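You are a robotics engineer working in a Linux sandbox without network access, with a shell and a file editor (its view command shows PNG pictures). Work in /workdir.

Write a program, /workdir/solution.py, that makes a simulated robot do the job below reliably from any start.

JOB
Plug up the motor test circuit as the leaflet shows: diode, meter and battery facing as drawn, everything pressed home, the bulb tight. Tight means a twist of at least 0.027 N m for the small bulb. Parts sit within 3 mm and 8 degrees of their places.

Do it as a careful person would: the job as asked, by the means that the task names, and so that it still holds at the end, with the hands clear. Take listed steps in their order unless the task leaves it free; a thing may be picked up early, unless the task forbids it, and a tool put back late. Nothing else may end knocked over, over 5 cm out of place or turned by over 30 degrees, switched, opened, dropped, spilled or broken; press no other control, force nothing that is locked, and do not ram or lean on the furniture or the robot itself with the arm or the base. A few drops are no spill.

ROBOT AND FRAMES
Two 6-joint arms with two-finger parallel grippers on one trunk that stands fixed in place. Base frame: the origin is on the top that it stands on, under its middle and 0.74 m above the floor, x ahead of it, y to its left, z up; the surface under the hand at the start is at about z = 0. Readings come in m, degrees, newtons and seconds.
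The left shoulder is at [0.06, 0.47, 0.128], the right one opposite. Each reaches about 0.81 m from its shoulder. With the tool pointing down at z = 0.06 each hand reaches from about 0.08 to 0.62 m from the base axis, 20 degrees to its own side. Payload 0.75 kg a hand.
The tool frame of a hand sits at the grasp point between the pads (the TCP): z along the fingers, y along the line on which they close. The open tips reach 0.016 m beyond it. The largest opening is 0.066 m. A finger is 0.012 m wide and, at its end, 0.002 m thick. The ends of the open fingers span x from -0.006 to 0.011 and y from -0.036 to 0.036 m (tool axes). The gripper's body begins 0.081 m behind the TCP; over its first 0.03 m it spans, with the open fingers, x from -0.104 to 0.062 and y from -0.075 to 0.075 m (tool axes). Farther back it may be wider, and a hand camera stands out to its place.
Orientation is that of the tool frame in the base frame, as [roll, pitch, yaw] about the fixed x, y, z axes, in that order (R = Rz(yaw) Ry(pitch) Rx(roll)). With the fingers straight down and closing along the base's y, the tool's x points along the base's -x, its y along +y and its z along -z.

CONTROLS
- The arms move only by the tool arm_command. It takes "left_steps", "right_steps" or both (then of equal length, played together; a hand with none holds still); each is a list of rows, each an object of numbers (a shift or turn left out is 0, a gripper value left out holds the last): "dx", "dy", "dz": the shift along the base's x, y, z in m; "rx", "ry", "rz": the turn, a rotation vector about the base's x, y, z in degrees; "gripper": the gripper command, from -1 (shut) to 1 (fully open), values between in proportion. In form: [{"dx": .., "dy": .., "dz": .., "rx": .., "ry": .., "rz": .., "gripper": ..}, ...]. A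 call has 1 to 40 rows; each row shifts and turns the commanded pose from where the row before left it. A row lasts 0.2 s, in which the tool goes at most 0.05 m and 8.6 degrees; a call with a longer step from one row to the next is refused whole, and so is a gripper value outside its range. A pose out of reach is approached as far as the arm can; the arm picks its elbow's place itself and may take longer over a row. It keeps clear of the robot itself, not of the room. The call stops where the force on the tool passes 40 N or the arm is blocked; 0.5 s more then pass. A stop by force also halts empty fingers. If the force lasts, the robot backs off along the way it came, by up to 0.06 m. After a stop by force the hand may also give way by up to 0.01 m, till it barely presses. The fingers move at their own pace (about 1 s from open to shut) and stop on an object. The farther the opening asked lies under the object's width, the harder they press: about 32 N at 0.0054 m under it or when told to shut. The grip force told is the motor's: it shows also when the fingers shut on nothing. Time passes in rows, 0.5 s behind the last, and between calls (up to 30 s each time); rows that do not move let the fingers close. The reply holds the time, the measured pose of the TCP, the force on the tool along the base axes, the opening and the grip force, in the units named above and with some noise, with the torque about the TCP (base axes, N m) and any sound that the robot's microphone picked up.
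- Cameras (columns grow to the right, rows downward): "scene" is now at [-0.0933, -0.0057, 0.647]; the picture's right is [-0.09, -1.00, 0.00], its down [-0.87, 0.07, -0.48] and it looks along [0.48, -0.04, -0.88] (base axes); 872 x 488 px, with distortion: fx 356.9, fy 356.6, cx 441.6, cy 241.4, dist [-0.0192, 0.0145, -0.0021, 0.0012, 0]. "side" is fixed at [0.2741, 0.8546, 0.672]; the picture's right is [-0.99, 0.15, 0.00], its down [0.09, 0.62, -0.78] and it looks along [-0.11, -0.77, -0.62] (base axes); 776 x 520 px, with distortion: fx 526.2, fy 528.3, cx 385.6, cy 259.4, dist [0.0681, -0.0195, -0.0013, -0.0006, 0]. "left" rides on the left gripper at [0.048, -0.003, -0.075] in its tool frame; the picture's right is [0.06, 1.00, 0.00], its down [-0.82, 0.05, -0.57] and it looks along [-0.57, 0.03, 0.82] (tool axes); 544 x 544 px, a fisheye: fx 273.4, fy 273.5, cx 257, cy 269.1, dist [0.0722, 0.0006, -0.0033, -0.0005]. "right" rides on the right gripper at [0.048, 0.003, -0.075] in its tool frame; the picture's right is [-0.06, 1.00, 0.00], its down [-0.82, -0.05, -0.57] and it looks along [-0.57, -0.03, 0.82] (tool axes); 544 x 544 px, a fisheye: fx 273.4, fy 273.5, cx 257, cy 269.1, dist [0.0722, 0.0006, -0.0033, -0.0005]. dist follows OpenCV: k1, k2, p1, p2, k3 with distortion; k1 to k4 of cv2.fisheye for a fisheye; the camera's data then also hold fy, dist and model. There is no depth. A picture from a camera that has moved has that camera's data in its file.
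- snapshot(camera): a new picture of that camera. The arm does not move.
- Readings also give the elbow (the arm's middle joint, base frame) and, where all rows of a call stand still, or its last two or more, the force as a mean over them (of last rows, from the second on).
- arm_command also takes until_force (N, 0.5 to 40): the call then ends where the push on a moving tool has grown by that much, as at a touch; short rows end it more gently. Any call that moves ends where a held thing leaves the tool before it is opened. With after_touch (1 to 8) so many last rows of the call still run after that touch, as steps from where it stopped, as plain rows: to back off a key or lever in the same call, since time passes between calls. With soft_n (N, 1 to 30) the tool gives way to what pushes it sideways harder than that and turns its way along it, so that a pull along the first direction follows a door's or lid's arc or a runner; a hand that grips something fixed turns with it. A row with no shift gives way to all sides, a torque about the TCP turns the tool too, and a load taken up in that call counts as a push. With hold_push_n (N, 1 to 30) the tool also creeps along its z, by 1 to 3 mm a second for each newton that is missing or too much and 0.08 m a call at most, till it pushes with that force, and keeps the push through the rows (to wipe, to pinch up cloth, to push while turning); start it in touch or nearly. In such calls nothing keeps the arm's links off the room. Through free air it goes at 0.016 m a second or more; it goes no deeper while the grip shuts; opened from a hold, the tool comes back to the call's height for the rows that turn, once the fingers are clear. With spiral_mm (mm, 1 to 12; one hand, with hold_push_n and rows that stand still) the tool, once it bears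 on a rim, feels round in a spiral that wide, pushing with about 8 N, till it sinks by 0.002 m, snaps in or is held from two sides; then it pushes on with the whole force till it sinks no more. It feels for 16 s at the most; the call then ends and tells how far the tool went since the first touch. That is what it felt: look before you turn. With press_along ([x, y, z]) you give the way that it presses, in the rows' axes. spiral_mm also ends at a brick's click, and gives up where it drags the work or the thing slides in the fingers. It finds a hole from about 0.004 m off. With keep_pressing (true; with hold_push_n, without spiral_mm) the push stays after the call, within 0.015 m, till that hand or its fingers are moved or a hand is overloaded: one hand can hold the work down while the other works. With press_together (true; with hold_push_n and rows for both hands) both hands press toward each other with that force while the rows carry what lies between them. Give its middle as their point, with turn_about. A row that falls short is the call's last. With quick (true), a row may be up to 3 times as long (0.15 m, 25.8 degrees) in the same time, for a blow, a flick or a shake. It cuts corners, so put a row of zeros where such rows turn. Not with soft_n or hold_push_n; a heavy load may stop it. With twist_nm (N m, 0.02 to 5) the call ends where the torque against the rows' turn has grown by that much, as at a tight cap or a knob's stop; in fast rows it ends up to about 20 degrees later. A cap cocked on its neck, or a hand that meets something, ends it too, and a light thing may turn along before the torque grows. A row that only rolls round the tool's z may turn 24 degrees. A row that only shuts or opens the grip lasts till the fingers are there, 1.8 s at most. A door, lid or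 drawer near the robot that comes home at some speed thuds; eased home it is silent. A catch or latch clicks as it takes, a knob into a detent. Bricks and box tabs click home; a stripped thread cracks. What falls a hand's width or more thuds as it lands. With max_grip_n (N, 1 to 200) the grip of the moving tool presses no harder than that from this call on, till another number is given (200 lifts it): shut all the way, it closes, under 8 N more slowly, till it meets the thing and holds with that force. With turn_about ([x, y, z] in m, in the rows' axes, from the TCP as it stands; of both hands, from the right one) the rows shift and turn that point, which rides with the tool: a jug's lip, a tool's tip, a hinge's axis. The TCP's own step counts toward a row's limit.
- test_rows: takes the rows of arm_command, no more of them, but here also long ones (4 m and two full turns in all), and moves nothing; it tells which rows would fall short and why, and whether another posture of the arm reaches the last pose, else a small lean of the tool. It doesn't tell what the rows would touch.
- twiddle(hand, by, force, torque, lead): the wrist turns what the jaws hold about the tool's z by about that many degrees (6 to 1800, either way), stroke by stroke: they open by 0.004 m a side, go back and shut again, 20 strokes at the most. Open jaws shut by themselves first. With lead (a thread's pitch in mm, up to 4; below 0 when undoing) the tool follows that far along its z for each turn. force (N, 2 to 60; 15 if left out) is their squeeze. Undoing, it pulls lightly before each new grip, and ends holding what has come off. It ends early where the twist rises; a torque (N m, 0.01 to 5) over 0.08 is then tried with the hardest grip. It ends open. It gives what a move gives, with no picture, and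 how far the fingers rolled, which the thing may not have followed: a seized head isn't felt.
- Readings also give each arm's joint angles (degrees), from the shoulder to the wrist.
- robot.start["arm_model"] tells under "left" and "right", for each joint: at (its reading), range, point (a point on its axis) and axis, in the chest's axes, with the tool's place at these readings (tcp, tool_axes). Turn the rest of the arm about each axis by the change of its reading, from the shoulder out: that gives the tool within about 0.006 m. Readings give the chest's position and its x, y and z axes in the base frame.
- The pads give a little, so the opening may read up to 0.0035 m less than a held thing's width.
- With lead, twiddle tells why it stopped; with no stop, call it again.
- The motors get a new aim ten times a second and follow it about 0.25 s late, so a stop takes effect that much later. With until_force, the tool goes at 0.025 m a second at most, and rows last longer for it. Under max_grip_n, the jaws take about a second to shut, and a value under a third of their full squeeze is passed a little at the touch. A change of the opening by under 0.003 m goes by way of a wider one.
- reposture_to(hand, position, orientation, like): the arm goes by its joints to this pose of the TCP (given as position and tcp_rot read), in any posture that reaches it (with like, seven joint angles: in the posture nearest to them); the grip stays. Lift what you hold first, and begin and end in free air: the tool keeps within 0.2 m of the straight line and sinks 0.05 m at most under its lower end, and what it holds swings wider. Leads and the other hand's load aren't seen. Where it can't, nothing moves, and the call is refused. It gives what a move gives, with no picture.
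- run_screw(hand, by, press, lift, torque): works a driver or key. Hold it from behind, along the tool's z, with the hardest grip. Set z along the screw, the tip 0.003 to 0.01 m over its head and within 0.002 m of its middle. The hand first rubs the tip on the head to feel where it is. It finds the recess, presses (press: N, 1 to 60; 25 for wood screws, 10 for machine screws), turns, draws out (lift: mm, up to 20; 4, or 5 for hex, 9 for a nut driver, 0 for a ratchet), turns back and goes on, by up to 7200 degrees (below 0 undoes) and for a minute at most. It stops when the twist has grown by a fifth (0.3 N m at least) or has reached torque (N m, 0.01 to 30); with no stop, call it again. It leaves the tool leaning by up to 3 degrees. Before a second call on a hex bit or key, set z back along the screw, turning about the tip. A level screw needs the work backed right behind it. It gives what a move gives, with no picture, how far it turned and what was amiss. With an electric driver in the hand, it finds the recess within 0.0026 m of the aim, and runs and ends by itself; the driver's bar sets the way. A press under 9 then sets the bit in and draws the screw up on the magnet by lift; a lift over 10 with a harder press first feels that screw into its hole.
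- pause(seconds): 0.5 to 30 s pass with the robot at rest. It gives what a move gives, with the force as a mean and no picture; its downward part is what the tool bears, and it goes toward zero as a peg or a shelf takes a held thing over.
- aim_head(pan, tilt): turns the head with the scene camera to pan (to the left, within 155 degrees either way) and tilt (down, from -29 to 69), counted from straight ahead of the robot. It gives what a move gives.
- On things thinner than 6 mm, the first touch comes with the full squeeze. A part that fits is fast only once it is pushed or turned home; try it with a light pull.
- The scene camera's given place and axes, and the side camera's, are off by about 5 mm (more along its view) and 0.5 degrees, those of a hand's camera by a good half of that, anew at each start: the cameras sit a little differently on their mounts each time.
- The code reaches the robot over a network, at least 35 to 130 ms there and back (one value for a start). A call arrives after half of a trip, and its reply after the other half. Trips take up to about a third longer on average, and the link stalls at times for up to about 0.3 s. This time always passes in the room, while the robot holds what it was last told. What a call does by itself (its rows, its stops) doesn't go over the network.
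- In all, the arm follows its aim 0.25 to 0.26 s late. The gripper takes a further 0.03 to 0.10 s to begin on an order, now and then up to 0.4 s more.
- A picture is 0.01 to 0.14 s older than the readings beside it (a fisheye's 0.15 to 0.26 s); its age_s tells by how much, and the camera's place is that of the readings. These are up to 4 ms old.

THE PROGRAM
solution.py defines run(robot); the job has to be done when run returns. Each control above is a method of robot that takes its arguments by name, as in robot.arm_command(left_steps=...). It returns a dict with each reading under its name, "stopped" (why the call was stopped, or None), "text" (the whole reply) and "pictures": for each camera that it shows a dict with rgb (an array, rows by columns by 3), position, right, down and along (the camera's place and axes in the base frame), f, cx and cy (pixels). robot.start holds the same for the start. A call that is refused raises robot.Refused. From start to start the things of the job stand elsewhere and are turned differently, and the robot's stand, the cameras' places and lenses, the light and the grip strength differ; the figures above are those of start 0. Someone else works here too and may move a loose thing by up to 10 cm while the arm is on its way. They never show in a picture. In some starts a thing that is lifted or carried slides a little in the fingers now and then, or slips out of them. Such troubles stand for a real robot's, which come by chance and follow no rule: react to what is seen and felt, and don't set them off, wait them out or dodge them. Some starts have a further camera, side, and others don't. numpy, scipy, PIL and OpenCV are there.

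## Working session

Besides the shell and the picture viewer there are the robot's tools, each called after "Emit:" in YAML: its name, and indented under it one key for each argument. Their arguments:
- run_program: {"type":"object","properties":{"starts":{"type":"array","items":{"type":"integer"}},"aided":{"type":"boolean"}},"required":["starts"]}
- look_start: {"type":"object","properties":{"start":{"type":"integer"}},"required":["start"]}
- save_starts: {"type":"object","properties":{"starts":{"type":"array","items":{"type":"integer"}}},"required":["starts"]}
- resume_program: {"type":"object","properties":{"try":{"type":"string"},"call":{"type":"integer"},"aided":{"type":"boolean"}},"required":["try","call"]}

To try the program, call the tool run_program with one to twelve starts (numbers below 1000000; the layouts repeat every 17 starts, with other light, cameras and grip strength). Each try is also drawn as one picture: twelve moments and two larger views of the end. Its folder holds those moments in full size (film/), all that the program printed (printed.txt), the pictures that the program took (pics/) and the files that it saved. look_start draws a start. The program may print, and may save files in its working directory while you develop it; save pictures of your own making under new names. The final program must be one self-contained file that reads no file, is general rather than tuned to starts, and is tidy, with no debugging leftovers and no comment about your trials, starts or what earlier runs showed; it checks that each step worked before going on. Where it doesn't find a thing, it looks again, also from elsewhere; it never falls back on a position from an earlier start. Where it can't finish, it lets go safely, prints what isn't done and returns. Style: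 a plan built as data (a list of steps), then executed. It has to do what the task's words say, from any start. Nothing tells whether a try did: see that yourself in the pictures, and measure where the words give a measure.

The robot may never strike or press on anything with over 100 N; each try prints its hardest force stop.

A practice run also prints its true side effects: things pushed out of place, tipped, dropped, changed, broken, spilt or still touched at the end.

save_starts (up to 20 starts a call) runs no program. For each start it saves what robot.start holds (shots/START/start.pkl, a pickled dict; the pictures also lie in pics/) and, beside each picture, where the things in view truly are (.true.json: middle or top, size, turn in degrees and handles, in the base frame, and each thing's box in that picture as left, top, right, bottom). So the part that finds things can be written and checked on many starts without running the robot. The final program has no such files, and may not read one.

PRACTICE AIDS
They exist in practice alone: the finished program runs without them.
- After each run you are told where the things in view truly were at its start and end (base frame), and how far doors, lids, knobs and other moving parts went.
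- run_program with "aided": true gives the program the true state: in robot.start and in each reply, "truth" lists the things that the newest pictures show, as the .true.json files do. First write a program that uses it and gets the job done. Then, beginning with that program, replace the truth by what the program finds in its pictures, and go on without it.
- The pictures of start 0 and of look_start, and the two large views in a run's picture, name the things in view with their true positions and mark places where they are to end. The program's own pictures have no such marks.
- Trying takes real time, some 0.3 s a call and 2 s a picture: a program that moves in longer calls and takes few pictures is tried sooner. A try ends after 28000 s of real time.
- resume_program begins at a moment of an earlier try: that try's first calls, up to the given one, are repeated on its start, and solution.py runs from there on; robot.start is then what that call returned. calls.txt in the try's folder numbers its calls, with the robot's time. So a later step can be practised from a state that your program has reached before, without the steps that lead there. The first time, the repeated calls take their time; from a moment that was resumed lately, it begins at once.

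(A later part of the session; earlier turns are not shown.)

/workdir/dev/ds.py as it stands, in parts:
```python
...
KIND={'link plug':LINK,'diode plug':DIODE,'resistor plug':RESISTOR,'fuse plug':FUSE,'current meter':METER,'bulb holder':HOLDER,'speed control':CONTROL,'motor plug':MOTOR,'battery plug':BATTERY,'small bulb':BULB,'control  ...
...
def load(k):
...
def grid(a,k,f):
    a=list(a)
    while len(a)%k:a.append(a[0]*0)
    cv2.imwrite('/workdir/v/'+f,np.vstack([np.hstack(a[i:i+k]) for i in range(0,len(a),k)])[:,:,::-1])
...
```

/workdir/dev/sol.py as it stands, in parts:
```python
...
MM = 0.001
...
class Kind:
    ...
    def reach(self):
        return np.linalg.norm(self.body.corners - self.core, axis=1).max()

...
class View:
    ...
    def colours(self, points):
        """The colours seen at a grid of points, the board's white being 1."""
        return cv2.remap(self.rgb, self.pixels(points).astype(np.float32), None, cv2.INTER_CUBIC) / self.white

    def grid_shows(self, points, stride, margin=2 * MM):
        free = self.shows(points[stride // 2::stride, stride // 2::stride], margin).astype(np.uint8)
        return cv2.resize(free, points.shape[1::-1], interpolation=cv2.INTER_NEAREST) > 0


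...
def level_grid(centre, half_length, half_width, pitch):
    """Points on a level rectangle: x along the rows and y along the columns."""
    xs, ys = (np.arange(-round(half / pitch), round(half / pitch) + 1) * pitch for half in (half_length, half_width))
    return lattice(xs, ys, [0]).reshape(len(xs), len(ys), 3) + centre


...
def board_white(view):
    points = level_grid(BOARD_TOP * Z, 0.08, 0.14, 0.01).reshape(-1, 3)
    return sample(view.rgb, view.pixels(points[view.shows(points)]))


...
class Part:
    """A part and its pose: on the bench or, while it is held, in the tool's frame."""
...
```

Emit:
run_program:
  starts: [17,18,19,20,21,22,23,24,25]
  aided: true

```text
start 17: the program ran to its end; ended at 91 s after 168 calls; force stops 0; side effects: none; picture: runs/012_start17/film.png
truly, at the start (base frame, m): link plug middle [0.12, 0.292, 0.007], turned -149.0 degrees; current meter middle [0.223, 0.389, 0.015], turned 9.0 degrees; bulb holder middle [0.441, 0.416, 0.01], turned -153.0 degrees; link plug middle [0.426, 0.18, 0.019], turned -147.0 degrees; fuse plug middle [0.164, 0.273, 0.018], turned 84.0 degrees; battery plug middle [0.379, 0.271, 0.029], turned -12.0 degrees; diode plug middle [0.465, -0.458, 0.018], turned 93.0 degrees; link plug middle [0.189, -0.125, 0.019], turned 131.0 degrees; resistor plug middle [0.152, -0.266, 0.01], turned -154.0 degrees; motor plug middle [0.394, -0.251, 0.028], turned 22.0 degrees; link plug middle [0.205, -0.353, 0.019], turned -14.0 degrees; speed control middle [0.512, -0.375, 0.015], turned -127.0 degrees; small bulb middle [0.219, -0.01, 0.026], turned -97.0 degrees; control knob middle [0.131, 0.142, 0.008], turned -17.0 degrees; test propeller middle [0.224, -0.27, 0.027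], turned -90.0 degrees; motor test board middle [0.34, 0.0, 0.024], turned -90.0 degrees
truly, at the end (base frame, m): link plug middle [0.12, 0.292, 0.007], turned -149.0 degrees; current meter middle [0.223, 0.389, 0.015], turned 9.0 degrees; bulb holder middle [0.441, 0.416, 0.01], turned -153.0 degrees; link plug middle [0.426, 0.18, 0.019], turned -147.0 degrees; fuse plug middle [0.164, 0.273, 0.018], turned 84.0 degrees; battery plug middle [0.379, 0.271, 0.029], turned -12.0 degrees; diode plug middle [0.465, -0.458, 0.018], turned 93.0 degrees; link plug middle [0.189, -0.125, 0.019], turned 131.0 degrees; resistor plug middle [0.152, -0.266, 0.01], turned -154.0 degrees; motor plug middle [0.394, -0.251, 0.028], turned 22.0 degrees; link plug middle [0.205, -0.353, 0.019], turned -14.0 degrees; speed control middle [0.512, -0.375, 0.015], turned -127.0 degrees; small bulb middle [0.219, -0.01, 0.026], turned -97.0 degrees; control knob middle [0.131, 0.142, 0.008], turned -17.0 degrees; test propeller middle [0.224, -0.27, 0.027], turned -90.0 degrees; green club t-shirt middle [0.619, 0.41, 0.035], its own corners (two of the hem, then the upper outer ends) [[0.538, 0.415, 0.002], [0.614, 0.433, 0.001], [0.635, 0.312, 0.001], [0.558, 0.483, 0.003]], the middle of its top edge [0.71, 0.358, 0.002], 17% lying open

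start 18: the program ran to its end; ended at 92 s after 168 calls; force stops 0; side effects: none; picture: runs/012_start18/film.png
truly, at the start (base frame, m): link plug middle [0.14, 0.347, 0.007], turned 3.0 degrees; current meter middle [0.332, 0.339, 0.019], turned 132.0 degrees; bulb holder middle [0.224, 0.361, 0.01], turned 49.0 degrees; link plug middle [0.234, 0.144, 0.019], turned 59.0 degrees; fuse plug middle [0.208, 0.195, 0.022], turned -72.0 degrees; battery plug middle [0.407, 0.341, 0.022], turned -96.0 degrees; diode plug middle [0.39, -0.467, 0.018], turned 18.0 degrees; link plug middle [0.23, -0.448, 0.018], turned -14.0 degrees; resistor plug middle [0.213, -0.223, 0.022], turned -177.0 degrees; motor plug middle [0.275, -0.345, 0.028], turned -18.0 degrees; link plug middle [0.128, -0.183, 0.019], turned 51.0 degrees; speed control middle [0.458, -0.418, 0.02], turned -106.0 degrees; small bulb middle [0.401, 0.237, 0.026], turned 48.0 degrees; control knob middle [0.148, 0.163, 0.02], turned 121.0 degrees; test propeller middle [0.174, -0.32, 0.027], turned -90.0 degrees; motor test board middle [0.29, -0.05, 0.024], turned -90.0 degrees
truly, at the end (base frame, m): link plug middle [0.14, 0.347, 0.007], turned 3.0 degrees; current meter middle [0.332, 0.339, 0.019], turned 132.0 degrees; bulb holder middle [0.224, 0.361, 0.01], turned 49.0 degrees; link plug middle [0.234, 0.144, 0.019], turned 59.0 degrees; fuse plug middle [0.208, 0.195, 0.022], turned -72.0 degrees; battery plug middle [0.407, 0.341, 0.022], turned -96.0 degrees; diode plug middle [0.39, -0.467, 0.018], turned 18.0 degrees; link plug middle [0.23, -0.448, 0.018], turned -14.0 degrees; resistor plug middle [0.213, -0.223, 0.022], turned -177.0 degrees; motor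 plug middle [0.275, -0.345, 0.028], turned -18.0 degrees; link plug middle [0.128, -0.183, 0.019], turned 51.0 degrees; speed control middle [0.458, -0.418, 0.02], turned -106.0 degrees; small bulb middle [0.401, 0.237, 0.026], turned 48.0 degrees; control knob middle [0.148, 0.163, 0.02], turned 121.0 degrees; test propeller middle [0.174, -0.32, 0.027], turned -90.0 degrees; blue club t-shirt middle [0.57, -0.462, 0.037], its own corners (two of the hem, then the upper outer ends) [[0.583, -0.529, 0.002], [0.552, -0.485, 0.002], [0.561, -0.352, 0.001], [0.634, -0.476, 0.005]], the middle of its top edge [0.577, -0.425, 0.056], 17% lying open

start 19: the program ran to its end; ended at 86 s after 168 calls; force stops 0; side effects: none; picture: runs/012_start19/film.png
truly, at the start (base frame, m): link plug middle [0.267, 0.306, 0.019], turned -9.0 degrees; current meter middle [0.392, 0.331, 0.019], turned -141.0 degrees; bulb holder middle [0.327, 0.112, 0.032], turned 2.0 degrees; link plug middle [0.172, 0.372, 0.007], turned 29.0 degrees; fuse plug middle [0.307, 0.369, 0.018], turned 149.0 degrees; battery plug middle [0.077, 0.189, 0.015], turned -142.0 degrees; diode plug middle [0.282, -0.447, 0.018], turned 88.0 degrees; link plug middle [0.094, -0.299, 0.007], turned -152.0 degrees; resistor plug middle [0.224, -0.238, 0.022], turned 63.0 degrees; motor plug middle [0.075, -0.241, 0.016], turned -16.0 degrees; link plug middle [0.442, -0.282, 0.014], turned -177.0 degrees; speed control middle [0.275, -0.345, 0.027], turned 108.0 degrees; small bulb middle [0.426, 0.141, 0.026], turned 132.0 degrees; control knob middle [0.415, 0.048, 0.02], turned -38.0 degrees; test propeller middle [0.174, -0.32, 0.027], turned -90.0 degrees; motor test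 board middle [0.29, -0.05, 0.024], turned -90.0 degrees
truly, at the end (base frame, m): link plug middle [0.267, 0.306, 0.019], turned -9.0 degrees; current meter middle [0.392, 0.331, 0.019], turned -141.0 degrees; bulb holder middle [0.327, 0.112, 0.032], turned 2.0 degrees; link plug middle [0.172, 0.372, 0.007], turned 29.0 degrees; fuse plug middle [0.307, 0.369, 0.018], turned 149.0 degrees; battery plug middle [0.077, 0.189, 0.015], turned -142.0 degrees; diode plug middle [0.282, -0.447, 0.018], turned 88.0 degrees; link plug middle [0.094, -0.299, 0.007], turned -152.0 degrees; resistor plug middle [0.224, -0.238, 0.022], turned 63.0 degrees; motor plug middle [0.075, -0.241, 0.016], turned -16.0 degrees; link plug middle [0.442, -0.282, 0.014], turned -177.0 degrees; speed control middle [0.275, -0.345, 0.027], turned 108.0 degrees; small bulb middle [0.426, 0.141, 0.026], turned 132.0 degrees; control knob middle [0.415, 0.048, 0.02], turned -38.0 degrees; test propeller middle [0.174, -0.32, 0.027], turned -90.0 degrees; blue club t-shirt middle [0.57, -0.462, 0.037], its own corners (two of the hem, then the upper outer ends) [[0.583, -0.529, 0.002], [0.552, -0.485, 0.002], [0.561, -0.352, 0.001], [0.634, -0.476, 0.005]], the middle of its top edge [0.577, -0.425, 0.056], 17% lying open

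start 20: the program ran to its end; ended at 99 s after 168 calls; force stops 0; side effects: none; picture: runs/012_start20/film.png
truly, at the start (base frame, m): link plug middle [0.182, 0.171, 0.019], turned 179.0 degrees; current meter middle [0.302, 0.274, 0.027], turned -11.0 degrees; bulb holder middle [0.279, 0.185, 0.022], turned 158.0 degrees; link plug middle [0.421, 0.399, 0.018], turned 175.0 degrees; fuse plug middle [0.154, 0.291, 0.018], turned -73.0 degrees; battery plug middle [0.396, 0.216, 0.027], turned -83.0 degrees; diode plug middle [0.392, -0.43, 0.01], turned -171.0 degrees; link plug middle [0.311, -0.29, 0.019], turned -39.0 degrees; resistor plug middle [0.151, -0.242, 0.01], turned -132.0 degrees; motor plug middle [0.254, -0.358, 0.026], turned 180.0 degrees; link plug middle [0.435, -0.387, 0.013], turned -93.0 degrees; speed control middle [0.461, -0.359, 0.035], turned 178.0 degrees; small bulb middle [0.198, 0.347, 0.026], turned -101.0 degrees; control knob middle [0.249, 0.389, 0.011], turned 5.0 degrees; test propeller middle [0.224, -0.27, 0.027], turned -90.0 degrees; motor test board middle [0.34, 0.0, 0.024], turned -90.0 degrees
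truly, at the end (base frame, m): link plug middle [0.182, 0.171, 0.019], turned 179.0 degrees; current meter middle [0.302, 0.274, 0.027], turned -11.0 degrees; bulb holder middle [0.279, 0.185, 0.022], turned 158.0 degrees; link plug middle [0.421, 0.399, 0.018], turned 175.0 degrees; fuse plug middle [0.154, 0.291, 0.018], turned -73.0 degrees; battery plug middle [0.396, 0.216, 0.027], turned -83.0 degrees; diode plug middle [0.392, -0.43, 0.01], turned -171.0 degrees; link plug middle [0.311, -0.29, 0.019], turned -39.0 degrees; resistor plug middle [0.151, -0.242, 0.01], turned -132.0 degrees; motor plug middle [0.254, -0.358, 0.026], turned 180.0 degrees; link plug middle [0.435, -0.387, 0.013], turned -93.0 degrees; speed control middle [0.461, -0.359, 0.035], turned 178.0 degrees; small bulb middle [0.198, 0.347, 0.026], turned -101.0 degrees; control knob middle [0.249, 0.389, 0.011], turned 5.0 degrees; test propeller middle [0.224, -0.27, 0.027], turned -90.0 degrees; blue club t-shirt middle [0.62, -0.412, 0.037], its own corners (two of the hem, then the upper outer ends) [[0.632, -0.48, 0.002], [0.602, -0.435, 0.002], [0.61, -0.302, 0.001], [0.683, -0.426, 0.005]], the middle of its top edge [0.627, -0.375, 0.056], 17% lying open

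start 21: the program ran to its end; ended at 91 s after 168 calls; force stops 0; side effects: none; picture: runs/012_start21/film.png
truly, at the start (base frame, m): link plug middle [0.278, 0.238, 0.019], turned 100.0 degrees; current meter middle [0.089, 0.238, 0.019], turned 12.0 degrees; bulb holder middle [0.428, 0.266, 0.022], turned -111.0 degrees; link plug middle [0.155, -0.072, 0.019], turned -135.0 degrees; fuse plug middle [0.312, 0.289, 0.032], turned 74.0 degrees; battery plug middle [0.172, 0.069, 0.027], turned 69.0 degrees; diode plug middle [0.485, -0.37, 0.01], turned 69.0 degrees; link plug middle [0.365, -0.452, 0.007], turned -4.0 degrees; resistor plug middle [0.329, -0.228, 0.022], turned -156.0 degrees; motor plug middle [0.122, -0.249, 0.04], turned 76.0 degrees; link plug middle [0.417, -0.431, 0.018], turned -32.0 degrees; speed control middle [0.349, -0.372, 0.029], turned 80.0 degrees; small bulb middle [0.108, 0.193, 0.014], turned -101.0 degrees; control knob middle [0.435, 0.34, 0.008], turned 95.0 degrees; test propeller middle [0.174, -0.32, 0.027], turned -90.0 degrees; motor test board middle [0.29, -0.05, 0.024], turned -90.0 degrees
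truly, at the end (base frame, m): link plug middle [0.278, 0.238, 0.019], turned 100.0 degrees; current meter middle [0.089, 0.238, 0.019], turned 12.0 degrees; bulb holder middle [0.428, 0.266, 0.022], turned -111.0 degrees; link plug middle [0.155, -0.072, 0.019], turned -135.0 degrees; fuse plug middle [0.312, 0.289, 0.032], turned 74.0 degrees; battery plug middle [0.172, 0.069, 0.027], turned 69.0 degrees; diode plug middle [0.485, -0.37, 0.01], turned 69.0 degrees; link plug middle [0.365, -0.452, 0.007], turned -4.0 degrees; resistor plug middle [0.329, -0.228, 0.022], turned -156.0 degrees; motor plug middle [0.122, -0.249, 0.04], turned 76.0 degrees; link plug middle [0.417, -0.431, 0.018], turned -32.0 degrees; speed control middle [0.349, -0.372, 0.029], turned 80.0 degrees; small bulb middle [0.108, 0.193, 0.014], turned -101.0 degrees; control knob middle [0.435, 0.34, 0.008], turned 95.0 degrees; test propeller middle [0.174, -0.32, 0.027], turned -90.0 degrees; blue club t-shirt middle [0.57, -0.462, 0.037], its own corners (two of the hem, then the upper outer ends) [[0.583, -0.529, 0.002], [0.552, -0.485, 0.002], [0.561, -0.352, 0.001], [0.634, -0.476, 0.005]], the middle of its top edge [0.577, -0.425, 0.056], 17% lying open

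start 22: the program ran to its end; ended at 91 s after 168 calls; force stops 0; side effects: none; picture: runs/012_start22/film.png
truly, at the start (base frame, m): link plug middle [0.276, 0.36, 0.019], turned 38.0 degrees; current meter middle [0.272, 0.419, 0.019], turned 65.0 degrees; bulb holder middle [0.416, 0.422, 0.01], turned -173.0 degrees; link plug middle [0.198, 0.031, 0.019], turned 160.0 degrees; fuse plug middle [0.126, 0.274, 0.01], turned -71.0 degrees; battery plug middle [0.227, 0.187, 0.027], turned 107.0 degrees; diode plug middle [0.466, -0.386, 0.018], turned -78.0 degrees; link plug middle [0.195, -0.184, 0.019], turned -105.0 degrees; resistor plug middle [0.371, -0.475, 0.01], turned 17.0 degrees; motor plug middle [0.298, -0.453, 0.016], turned -168.0 degrees; link plug middle [0.383, -0.423, 0.007], turned -100.0 degrees; speed control middle [0.34, -0.425, 0.02], turned -93.0 degrees; small bulb middle [0.209, 0.09, 0.026], turned 158.0 degrees; control knob middle [0.52, 0.246, 0.008], turned -34.0 degrees; test propeller middle [0.224, -0.27, 0.027], turned -90.0 degrees; motor test board middle [0.34, 0.0, 0.024], turned -90.0 degrees
truly, at the end (base frame, m): link plug middle [0.276, 0.36, 0.019], turned 38.0 degrees; current meter middle [0.272, 0.419, 0.019], turned 65.0 degrees; bulb holder middle [0.416, 0.422, 0.01], turned -173.0 degrees; link plug middle [0.198, 0.031, 0.019], turned 160.0 degrees; fuse plug middle [0.126, 0.274, 0.01], turned -71.0 degrees; battery plug middle [0.227, 0.187, 0.027], turned 107.0 degrees; diode plug middle [0.466, -0.386, 0.018], turned -78.0 degrees; link plug middle [0.195, -0.184, 0.019], turned -105.0 degrees; resistor plug middle [0.371, -0.475, 0.01], turned 17.0 degrees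; motor plug middle [0.298, -0.453, 0.016], turned -168.0 degrees; link plug middle [0.383, -0.423, 0.007], turned -100.0 degrees; speed control middle [0.34, -0.425, 0.02], turned -93.0 degrees; small bulb middle [0.209, 0.09, 0.026], turned 158.0 degrees; control knob middle [0.52, 0.246, 0.008], turned -34.0 degrees; test propeller middle [0.224, -0.27, 0.027], turned -90.0 degrees; blue club t-shirt middle [0.62, -0.412, 0.037], its own corners (two of the hem, then the upper outer ends) [[0.632, -0.479, 0.002], [0.602, -0.435, 0.002], [0.611, -0.302, 0.001], [0.684, -0.426, 0.005]], the middle of its top edge [0.627, -0.375, 0.056], 17% lying open

start 23: the program ran to its end; ended at 104 s after 168 calls; force stops 0; side effects: none; picture: runs/012_start23/film.png
truly, at the start (base frame, m): link plug middle [0.143, 0.241, 0.018], turned 66.0 degrees; current meter middle [0.209, 0.402, 0.019], turned 19.0 degrees; bulb holder middle [0.448, 0.356, 0.022], turned -151.0 degrees; link plug middle [0.46, 0.133, 0.019], turned -62.0 degrees; fuse plug middle [0.424, 0.419, 0.01], turned -156.0 degrees; battery plug middle [0.362, 0.277, 0.029], turned -167.0 degrees; diode plug middle [0.436, -0.337, 0.032], turned -144.0 degrees; link plug middle [0.198, -0.354, 0.019], turned -28.0 degrees; resistor plug middle [0.274, -0.182, 0.022], turned 27.0 degrees; motor plug middle [0.399, -0.313, 0.028], turned -6.0 degrees; link plug middle [0.267, -0.362, 0.019], turned -175.0 degrees; speed control middle [0.089, -0.139, 0.018], turned -40.0 degrees; small bulb middle [0.209, -0.051, 0.026], turned 41.0 degrees; control knob middle [0.126, 0.189, 0.008], turned 54.0 degrees; test propeller middle [0.224, -0.27, 0.027], turned -90.0 degrees;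 motor test board middle [0.34, 0.0, 0.024], turned -90.0 degrees
truly, at the end (base frame, m): link plug middle [0.143, 0.241, 0.018], turned 66.0 degrees; current meter middle [0.209, 0.402, 0.019], turned 19.0 degrees; bulb holder middle [0.448, 0.356, 0.022], turned -151.0 degrees; link plug middle [0.46, 0.133, 0.019], turned -62.0 degrees; fuse plug middle [0.424, 0.419, 0.01], turned -156.0 degrees; battery plug middle [0.362, 0.277, 0.029], turned -167.0 degrees; diode plug middle [0.436, -0.337, 0.032], turned -144.0 degrees; link plug middle [0.198, -0.354, 0.019], turned -28.0 degrees; resistor plug middle [0.274, -0.182, 0.022], turned 27.0 degrees; motor plug middle [0.399, -0.313, 0.028], turned -6.0 degrees; link plug middle [0.267, -0.362, 0.019], turned -175.0 degrees; speed control middle [0.089, -0.139, 0.018], turned -40.0 degrees; small bulb middle [0.209, -0.051, 0.026], turned 41.0 degrees; control knob middle [0.126, 0.189, 0.008], turned 54.0 degrees; test propeller middle [0.224, -0.27, 0.027], turned -90.0 degrees; green club t-shirt middle [0.619, 0.41, 0.035], its own corners (two of the hem, then the upper outer ends) [[0.538, 0.415, 0.002], [0.614, 0.433, 0.001], [0.635, 0.312, 0.001], [0.558, 0.483, 0.003]], the middle of its top edge [0.711, 0.358, 0.002], 17% lying open

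start 24: the program ran to its end; ended at 88 s after 168 calls; force stops 0; side effects: none; picture: runs/012_start24/film.png
truly, at the start (base frame, m): link plug middle [0.422, 0.275, 0.019], turned 115.0 degrees; current meter middle [0.164, 0.369, 0.019], turned -142.0 degrees; bulb holder middle [0.476, 0.294, 0.022], turned -16.0 degrees; link plug middle [0.19, 0.03, 0.019], turned 128.0 degrees; fuse plug middle [0.326, 0.283, 0.022], turned 54.0 degrees; battery plug middle [0.254, 0.235, 0.029], turned 79.0 degrees; diode plug middle [0.202, -0.15, 0.022], turned -9.0 degrees; link plug middle [0.368, -0.324, 0.032], turned 30.0 degrees; resistor plug middle [0.084, -0.218, 0.01], turned 107.0 degrees; motor plug middle [0.534, -0.267, 0.016], turned -54.0 degrees; link plug middle [0.139, -0.326, 0.018], turned -31.0 degrees; speed control middle [0.353, -0.374, 0.023], turned 10.0 degrees; small bulb middle [0.252, 0.401, 0.007], turned 4.0 degrees; control knob middle [0.126, 0.273, 0.008], turned -88.0 degrees; test propeller middle [0.224, -0.27, 0.027], turned -90.0 degrees; motor test board middle [0.34, 0.0, 0.024], turned -90.0 degrees
truly, at the end (base frame, m): link plug middle [0.422, 0.275, 0.019], turned 115.0 degrees; current meter middle [0.164, 0.369, 0.019], turned -142.0 degrees; bulb holder middle [0.476, 0.294, 0.022], turned -16.0 degrees; link plug middle [0.19, 0.03, 0.019], turned 128.0 degrees; fuse plug middle [0.326, 0.283, 0.022], turned 54.0 degrees; battery plug middle [0.254, 0.235, 0.029], turned 79.0 degrees; diode plug middle [0.202, -0.15, 0.022], turned -9.0 degrees; link plug middle [0.368, -0.324, 0.032], turned 30.0 degrees; resistor plug middle [0.084, -0.218, 0.01], turned 107.0 degrees; motor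 plug middle [0.534, -0.267, 0.016], turned -54.0 degrees; link plug middle [0.139, -0.326, 0.018], turned -31.0 degrees; speed control middle [0.353, -0.374, 0.023], turned 10.0 degrees; small bulb middle [0.252, 0.401, 0.007], turned 4.0 degrees; control knob middle [0.126, 0.273, 0.008], turned -88.0 degrees; test propeller middle [0.224, -0.27, 0.027], turned -90.0 degrees; blue club t-shirt middle [0.62, -0.412, 0.037], its own corners (two of the hem, then the upper outer ends) [[0.632, -0.479, 0.002], [0.602, -0.435, 0.002], [0.611, -0.302, 0.001], [0.684, -0.426, 0.005]], the middle of its top edge [0.627, -0.375, 0.056], 17% lying open

start 25: the program ran to its end; ended at 87 s after 168 calls; force stops 0; side effects: none; picture: runs/012_start25/film.png
truly, at the start (base frame, m): link plug middle [0.117, 0.182, 0.013], turned 179.0 degrees; current meter middle [0.224, 0.337, 0.019], turned 21.0 degrees; bulb holder middle [0.326, 0.338, 0.012], turned -179.0 degrees; link plug middle [0.15, 0.237, 0.019], turned 12.0 degrees; fuse plug middle [0.277, 0.282, 0.022], turned -17.0 degrees; battery plug middle [0.347, 0.184, 0.029], turned 97.0 degrees; diode plug middle [0.329, -0.48, 0.01], turned -145.0 degrees; link plug middle [0.26, -0.23, 0.019], turned -24.0 degrees; resistor plug middle [0.163, -0.204, 0.022], turned 16.0 degrees; motor plug middle [0.106, -0.215, 0.016], turned -23.0 degrees; link plug middle [0.352, -0.232, 0.019], turned -54.0 degrees; speed control middle [0.348, -0.284, 0.027], turned 137.0 degrees; small bulb middle [0.152, -0.041, 0.026], turned -157.0 degrees; control knob middle [0.281, 0.358, 0.008], turned -60.0 degrees; test propeller middle [0.174, -0.32, 0.027], turned -90.0 degrees; motor test board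 middle [0.29, -0.05, 0.024], turned -90.0 degrees
truly, at the end (base frame, m): link plug middle [0.117, 0.182, 0.013], turned 179.0 degrees; current meter middle [0.224, 0.337, 0.019], turned 21.0 degrees; bulb holder middle [0.326, 0.338, 0.012], turned -179.0 degrees; link plug middle [0.15, 0.237, 0.019], turned 12.0 degrees; fuse plug middle [0.277, 0.282, 0.022], turned -17.0 degrees; battery plug middle [0.347, 0.184, 0.029], turned 97.0 degrees; diode plug middle [0.329, -0.48, 0.01], turned -145.0 degrees; link plug middle [0.26, -0.23, 0.019], turned -24.0 degrees; resistor plug middle [0.163, -0.204, 0.022], turned 16.0 degrees; motor plug middle [0.106, -0.215, 0.016], turned -23.0 degrees; link plug middle [0.352, -0.232, 0.019], turned -54.0 degrees; speed control middle [0.348, -0.284, 0.027], turned 137.0 degrees; small bulb middle [0.152, -0.041, 0.026], turned -157.0 degrees; control knob middle [0.281, 0.358, 0.008], turned -60.0 degrees; test propeller middle [0.174, -0.32, 0.027], turned -90.0 degrees; blue club t-shirt middle [0.57, -0.462, 0.037], its own corners (two of the hem, then the upper outer ends) [[0.582, -0.53, 0.002], [0.552, -0.485, 0.002], [0.56, -0.352, 0.001], [0.633, -0.476, 0.005]], the middle of its top edge [0.577, -0.425, 0.056], 17% lying open
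```

```bash
cd /workdir/dev; cat > sv.py <<'E'
from ds import *
import glob
FITS=pickle.load(open('/workdir/data/fits.pkl','rb'));NAME={k.name:k for k in KIND.values()}
def survey(n):
    d=pickle.load(open(glob.glob(f'/workdir/runs/*_start{n}/survey.pkl')[0],'rb'))
    for v in d['hand']+[s for _,s in d['scene']]:v.rgb=cv2.imdecode(v.rgb,1)
    for _,v in d['scene']:v.camera=d['stand']@v.camera;v.blockers=d['arms']
    w=np.median(board_white(d['scene'][0][1]),0)
    for _,v in d['scene']:v.white=np.float32(w)
    d['true']=[Part(NAME[f['name']],f['place']) for f in FITS if f['k']==n%17];return d
if __name__=='__main__':
    d=survey(int(sys.argv[1]));P=level_grid(.02*Z,.28,.56,1.5*MM)[::-1,::-1];ims=[]
    for views in(d['hand'],[d['scene'][i][1] for i in(0,1,2)]):
        W=[v.grid_shows(P,4)/np.linalg.norm(P-v.eye,axis=-1)**12+1e-9 for v in views]
        ims.append(np.clip(sum(v.colours(P)*w[...,None] for v,w in zip(views,W))/sum(W)[...,None]*230,0,255).astype(np.uint8))
    for i in(0,1):ims.append(cv2.resize(d['scene'][i][1].rgb,ims[0].shape[1::-1]))
    grid(ims,2,'a.png')
E
python3 sv.py 21
python3 - <<'E'
import pickle,glob,collections,re
R=[r for f in glob.glob('/workdir/runs/012_*/reach.pkl') for r in pickle.load(open(f,'rb'))]
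print(collections.Counter(re.sub(r'[\d.]+','#',r[3])[:230] for r in R).most_common(7))
E
```

```text
[('every row is in reach', 718), ("left hand would fall short: row # (row #: the arm would meet the robot's body; short by # m and # degrees; no clear posture reaches the last pose from here)", 67), ("right hand would fall short: row # (row #: the arm would meet the robot's body; short by # m and # degrees; no clear posture reaches the last pose from here)", 61), ("right hand would fall short: row # (row #: the arm would meet the robot's body; short by # m and # degrees; no clear posture reaches the last pose from here; it does with the tool turned by [-#, #, #] degrees about the base axes)", 20), ("left hand would fall short: row # (row #: the arm would meet the robot's body; short by # m and # degrees; no clear posture reaches the last pose from here; it does with the tool turned by [#, #, #] degrees about the base axes)", 18), ('left hand would fall short: row # (row #: joint # at its end (# is at the shoulder); short by # m and # degrees; another posture of the arm reaches the last pose)', 14), ("left hand would fall short: row # (row #: the arm would meet the robot's body; short by # m and # degrees; no clear posture reaches the last pose from here; it does with the tool turned by [#, #, -#] degrees about the base axes)", 13)]
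```

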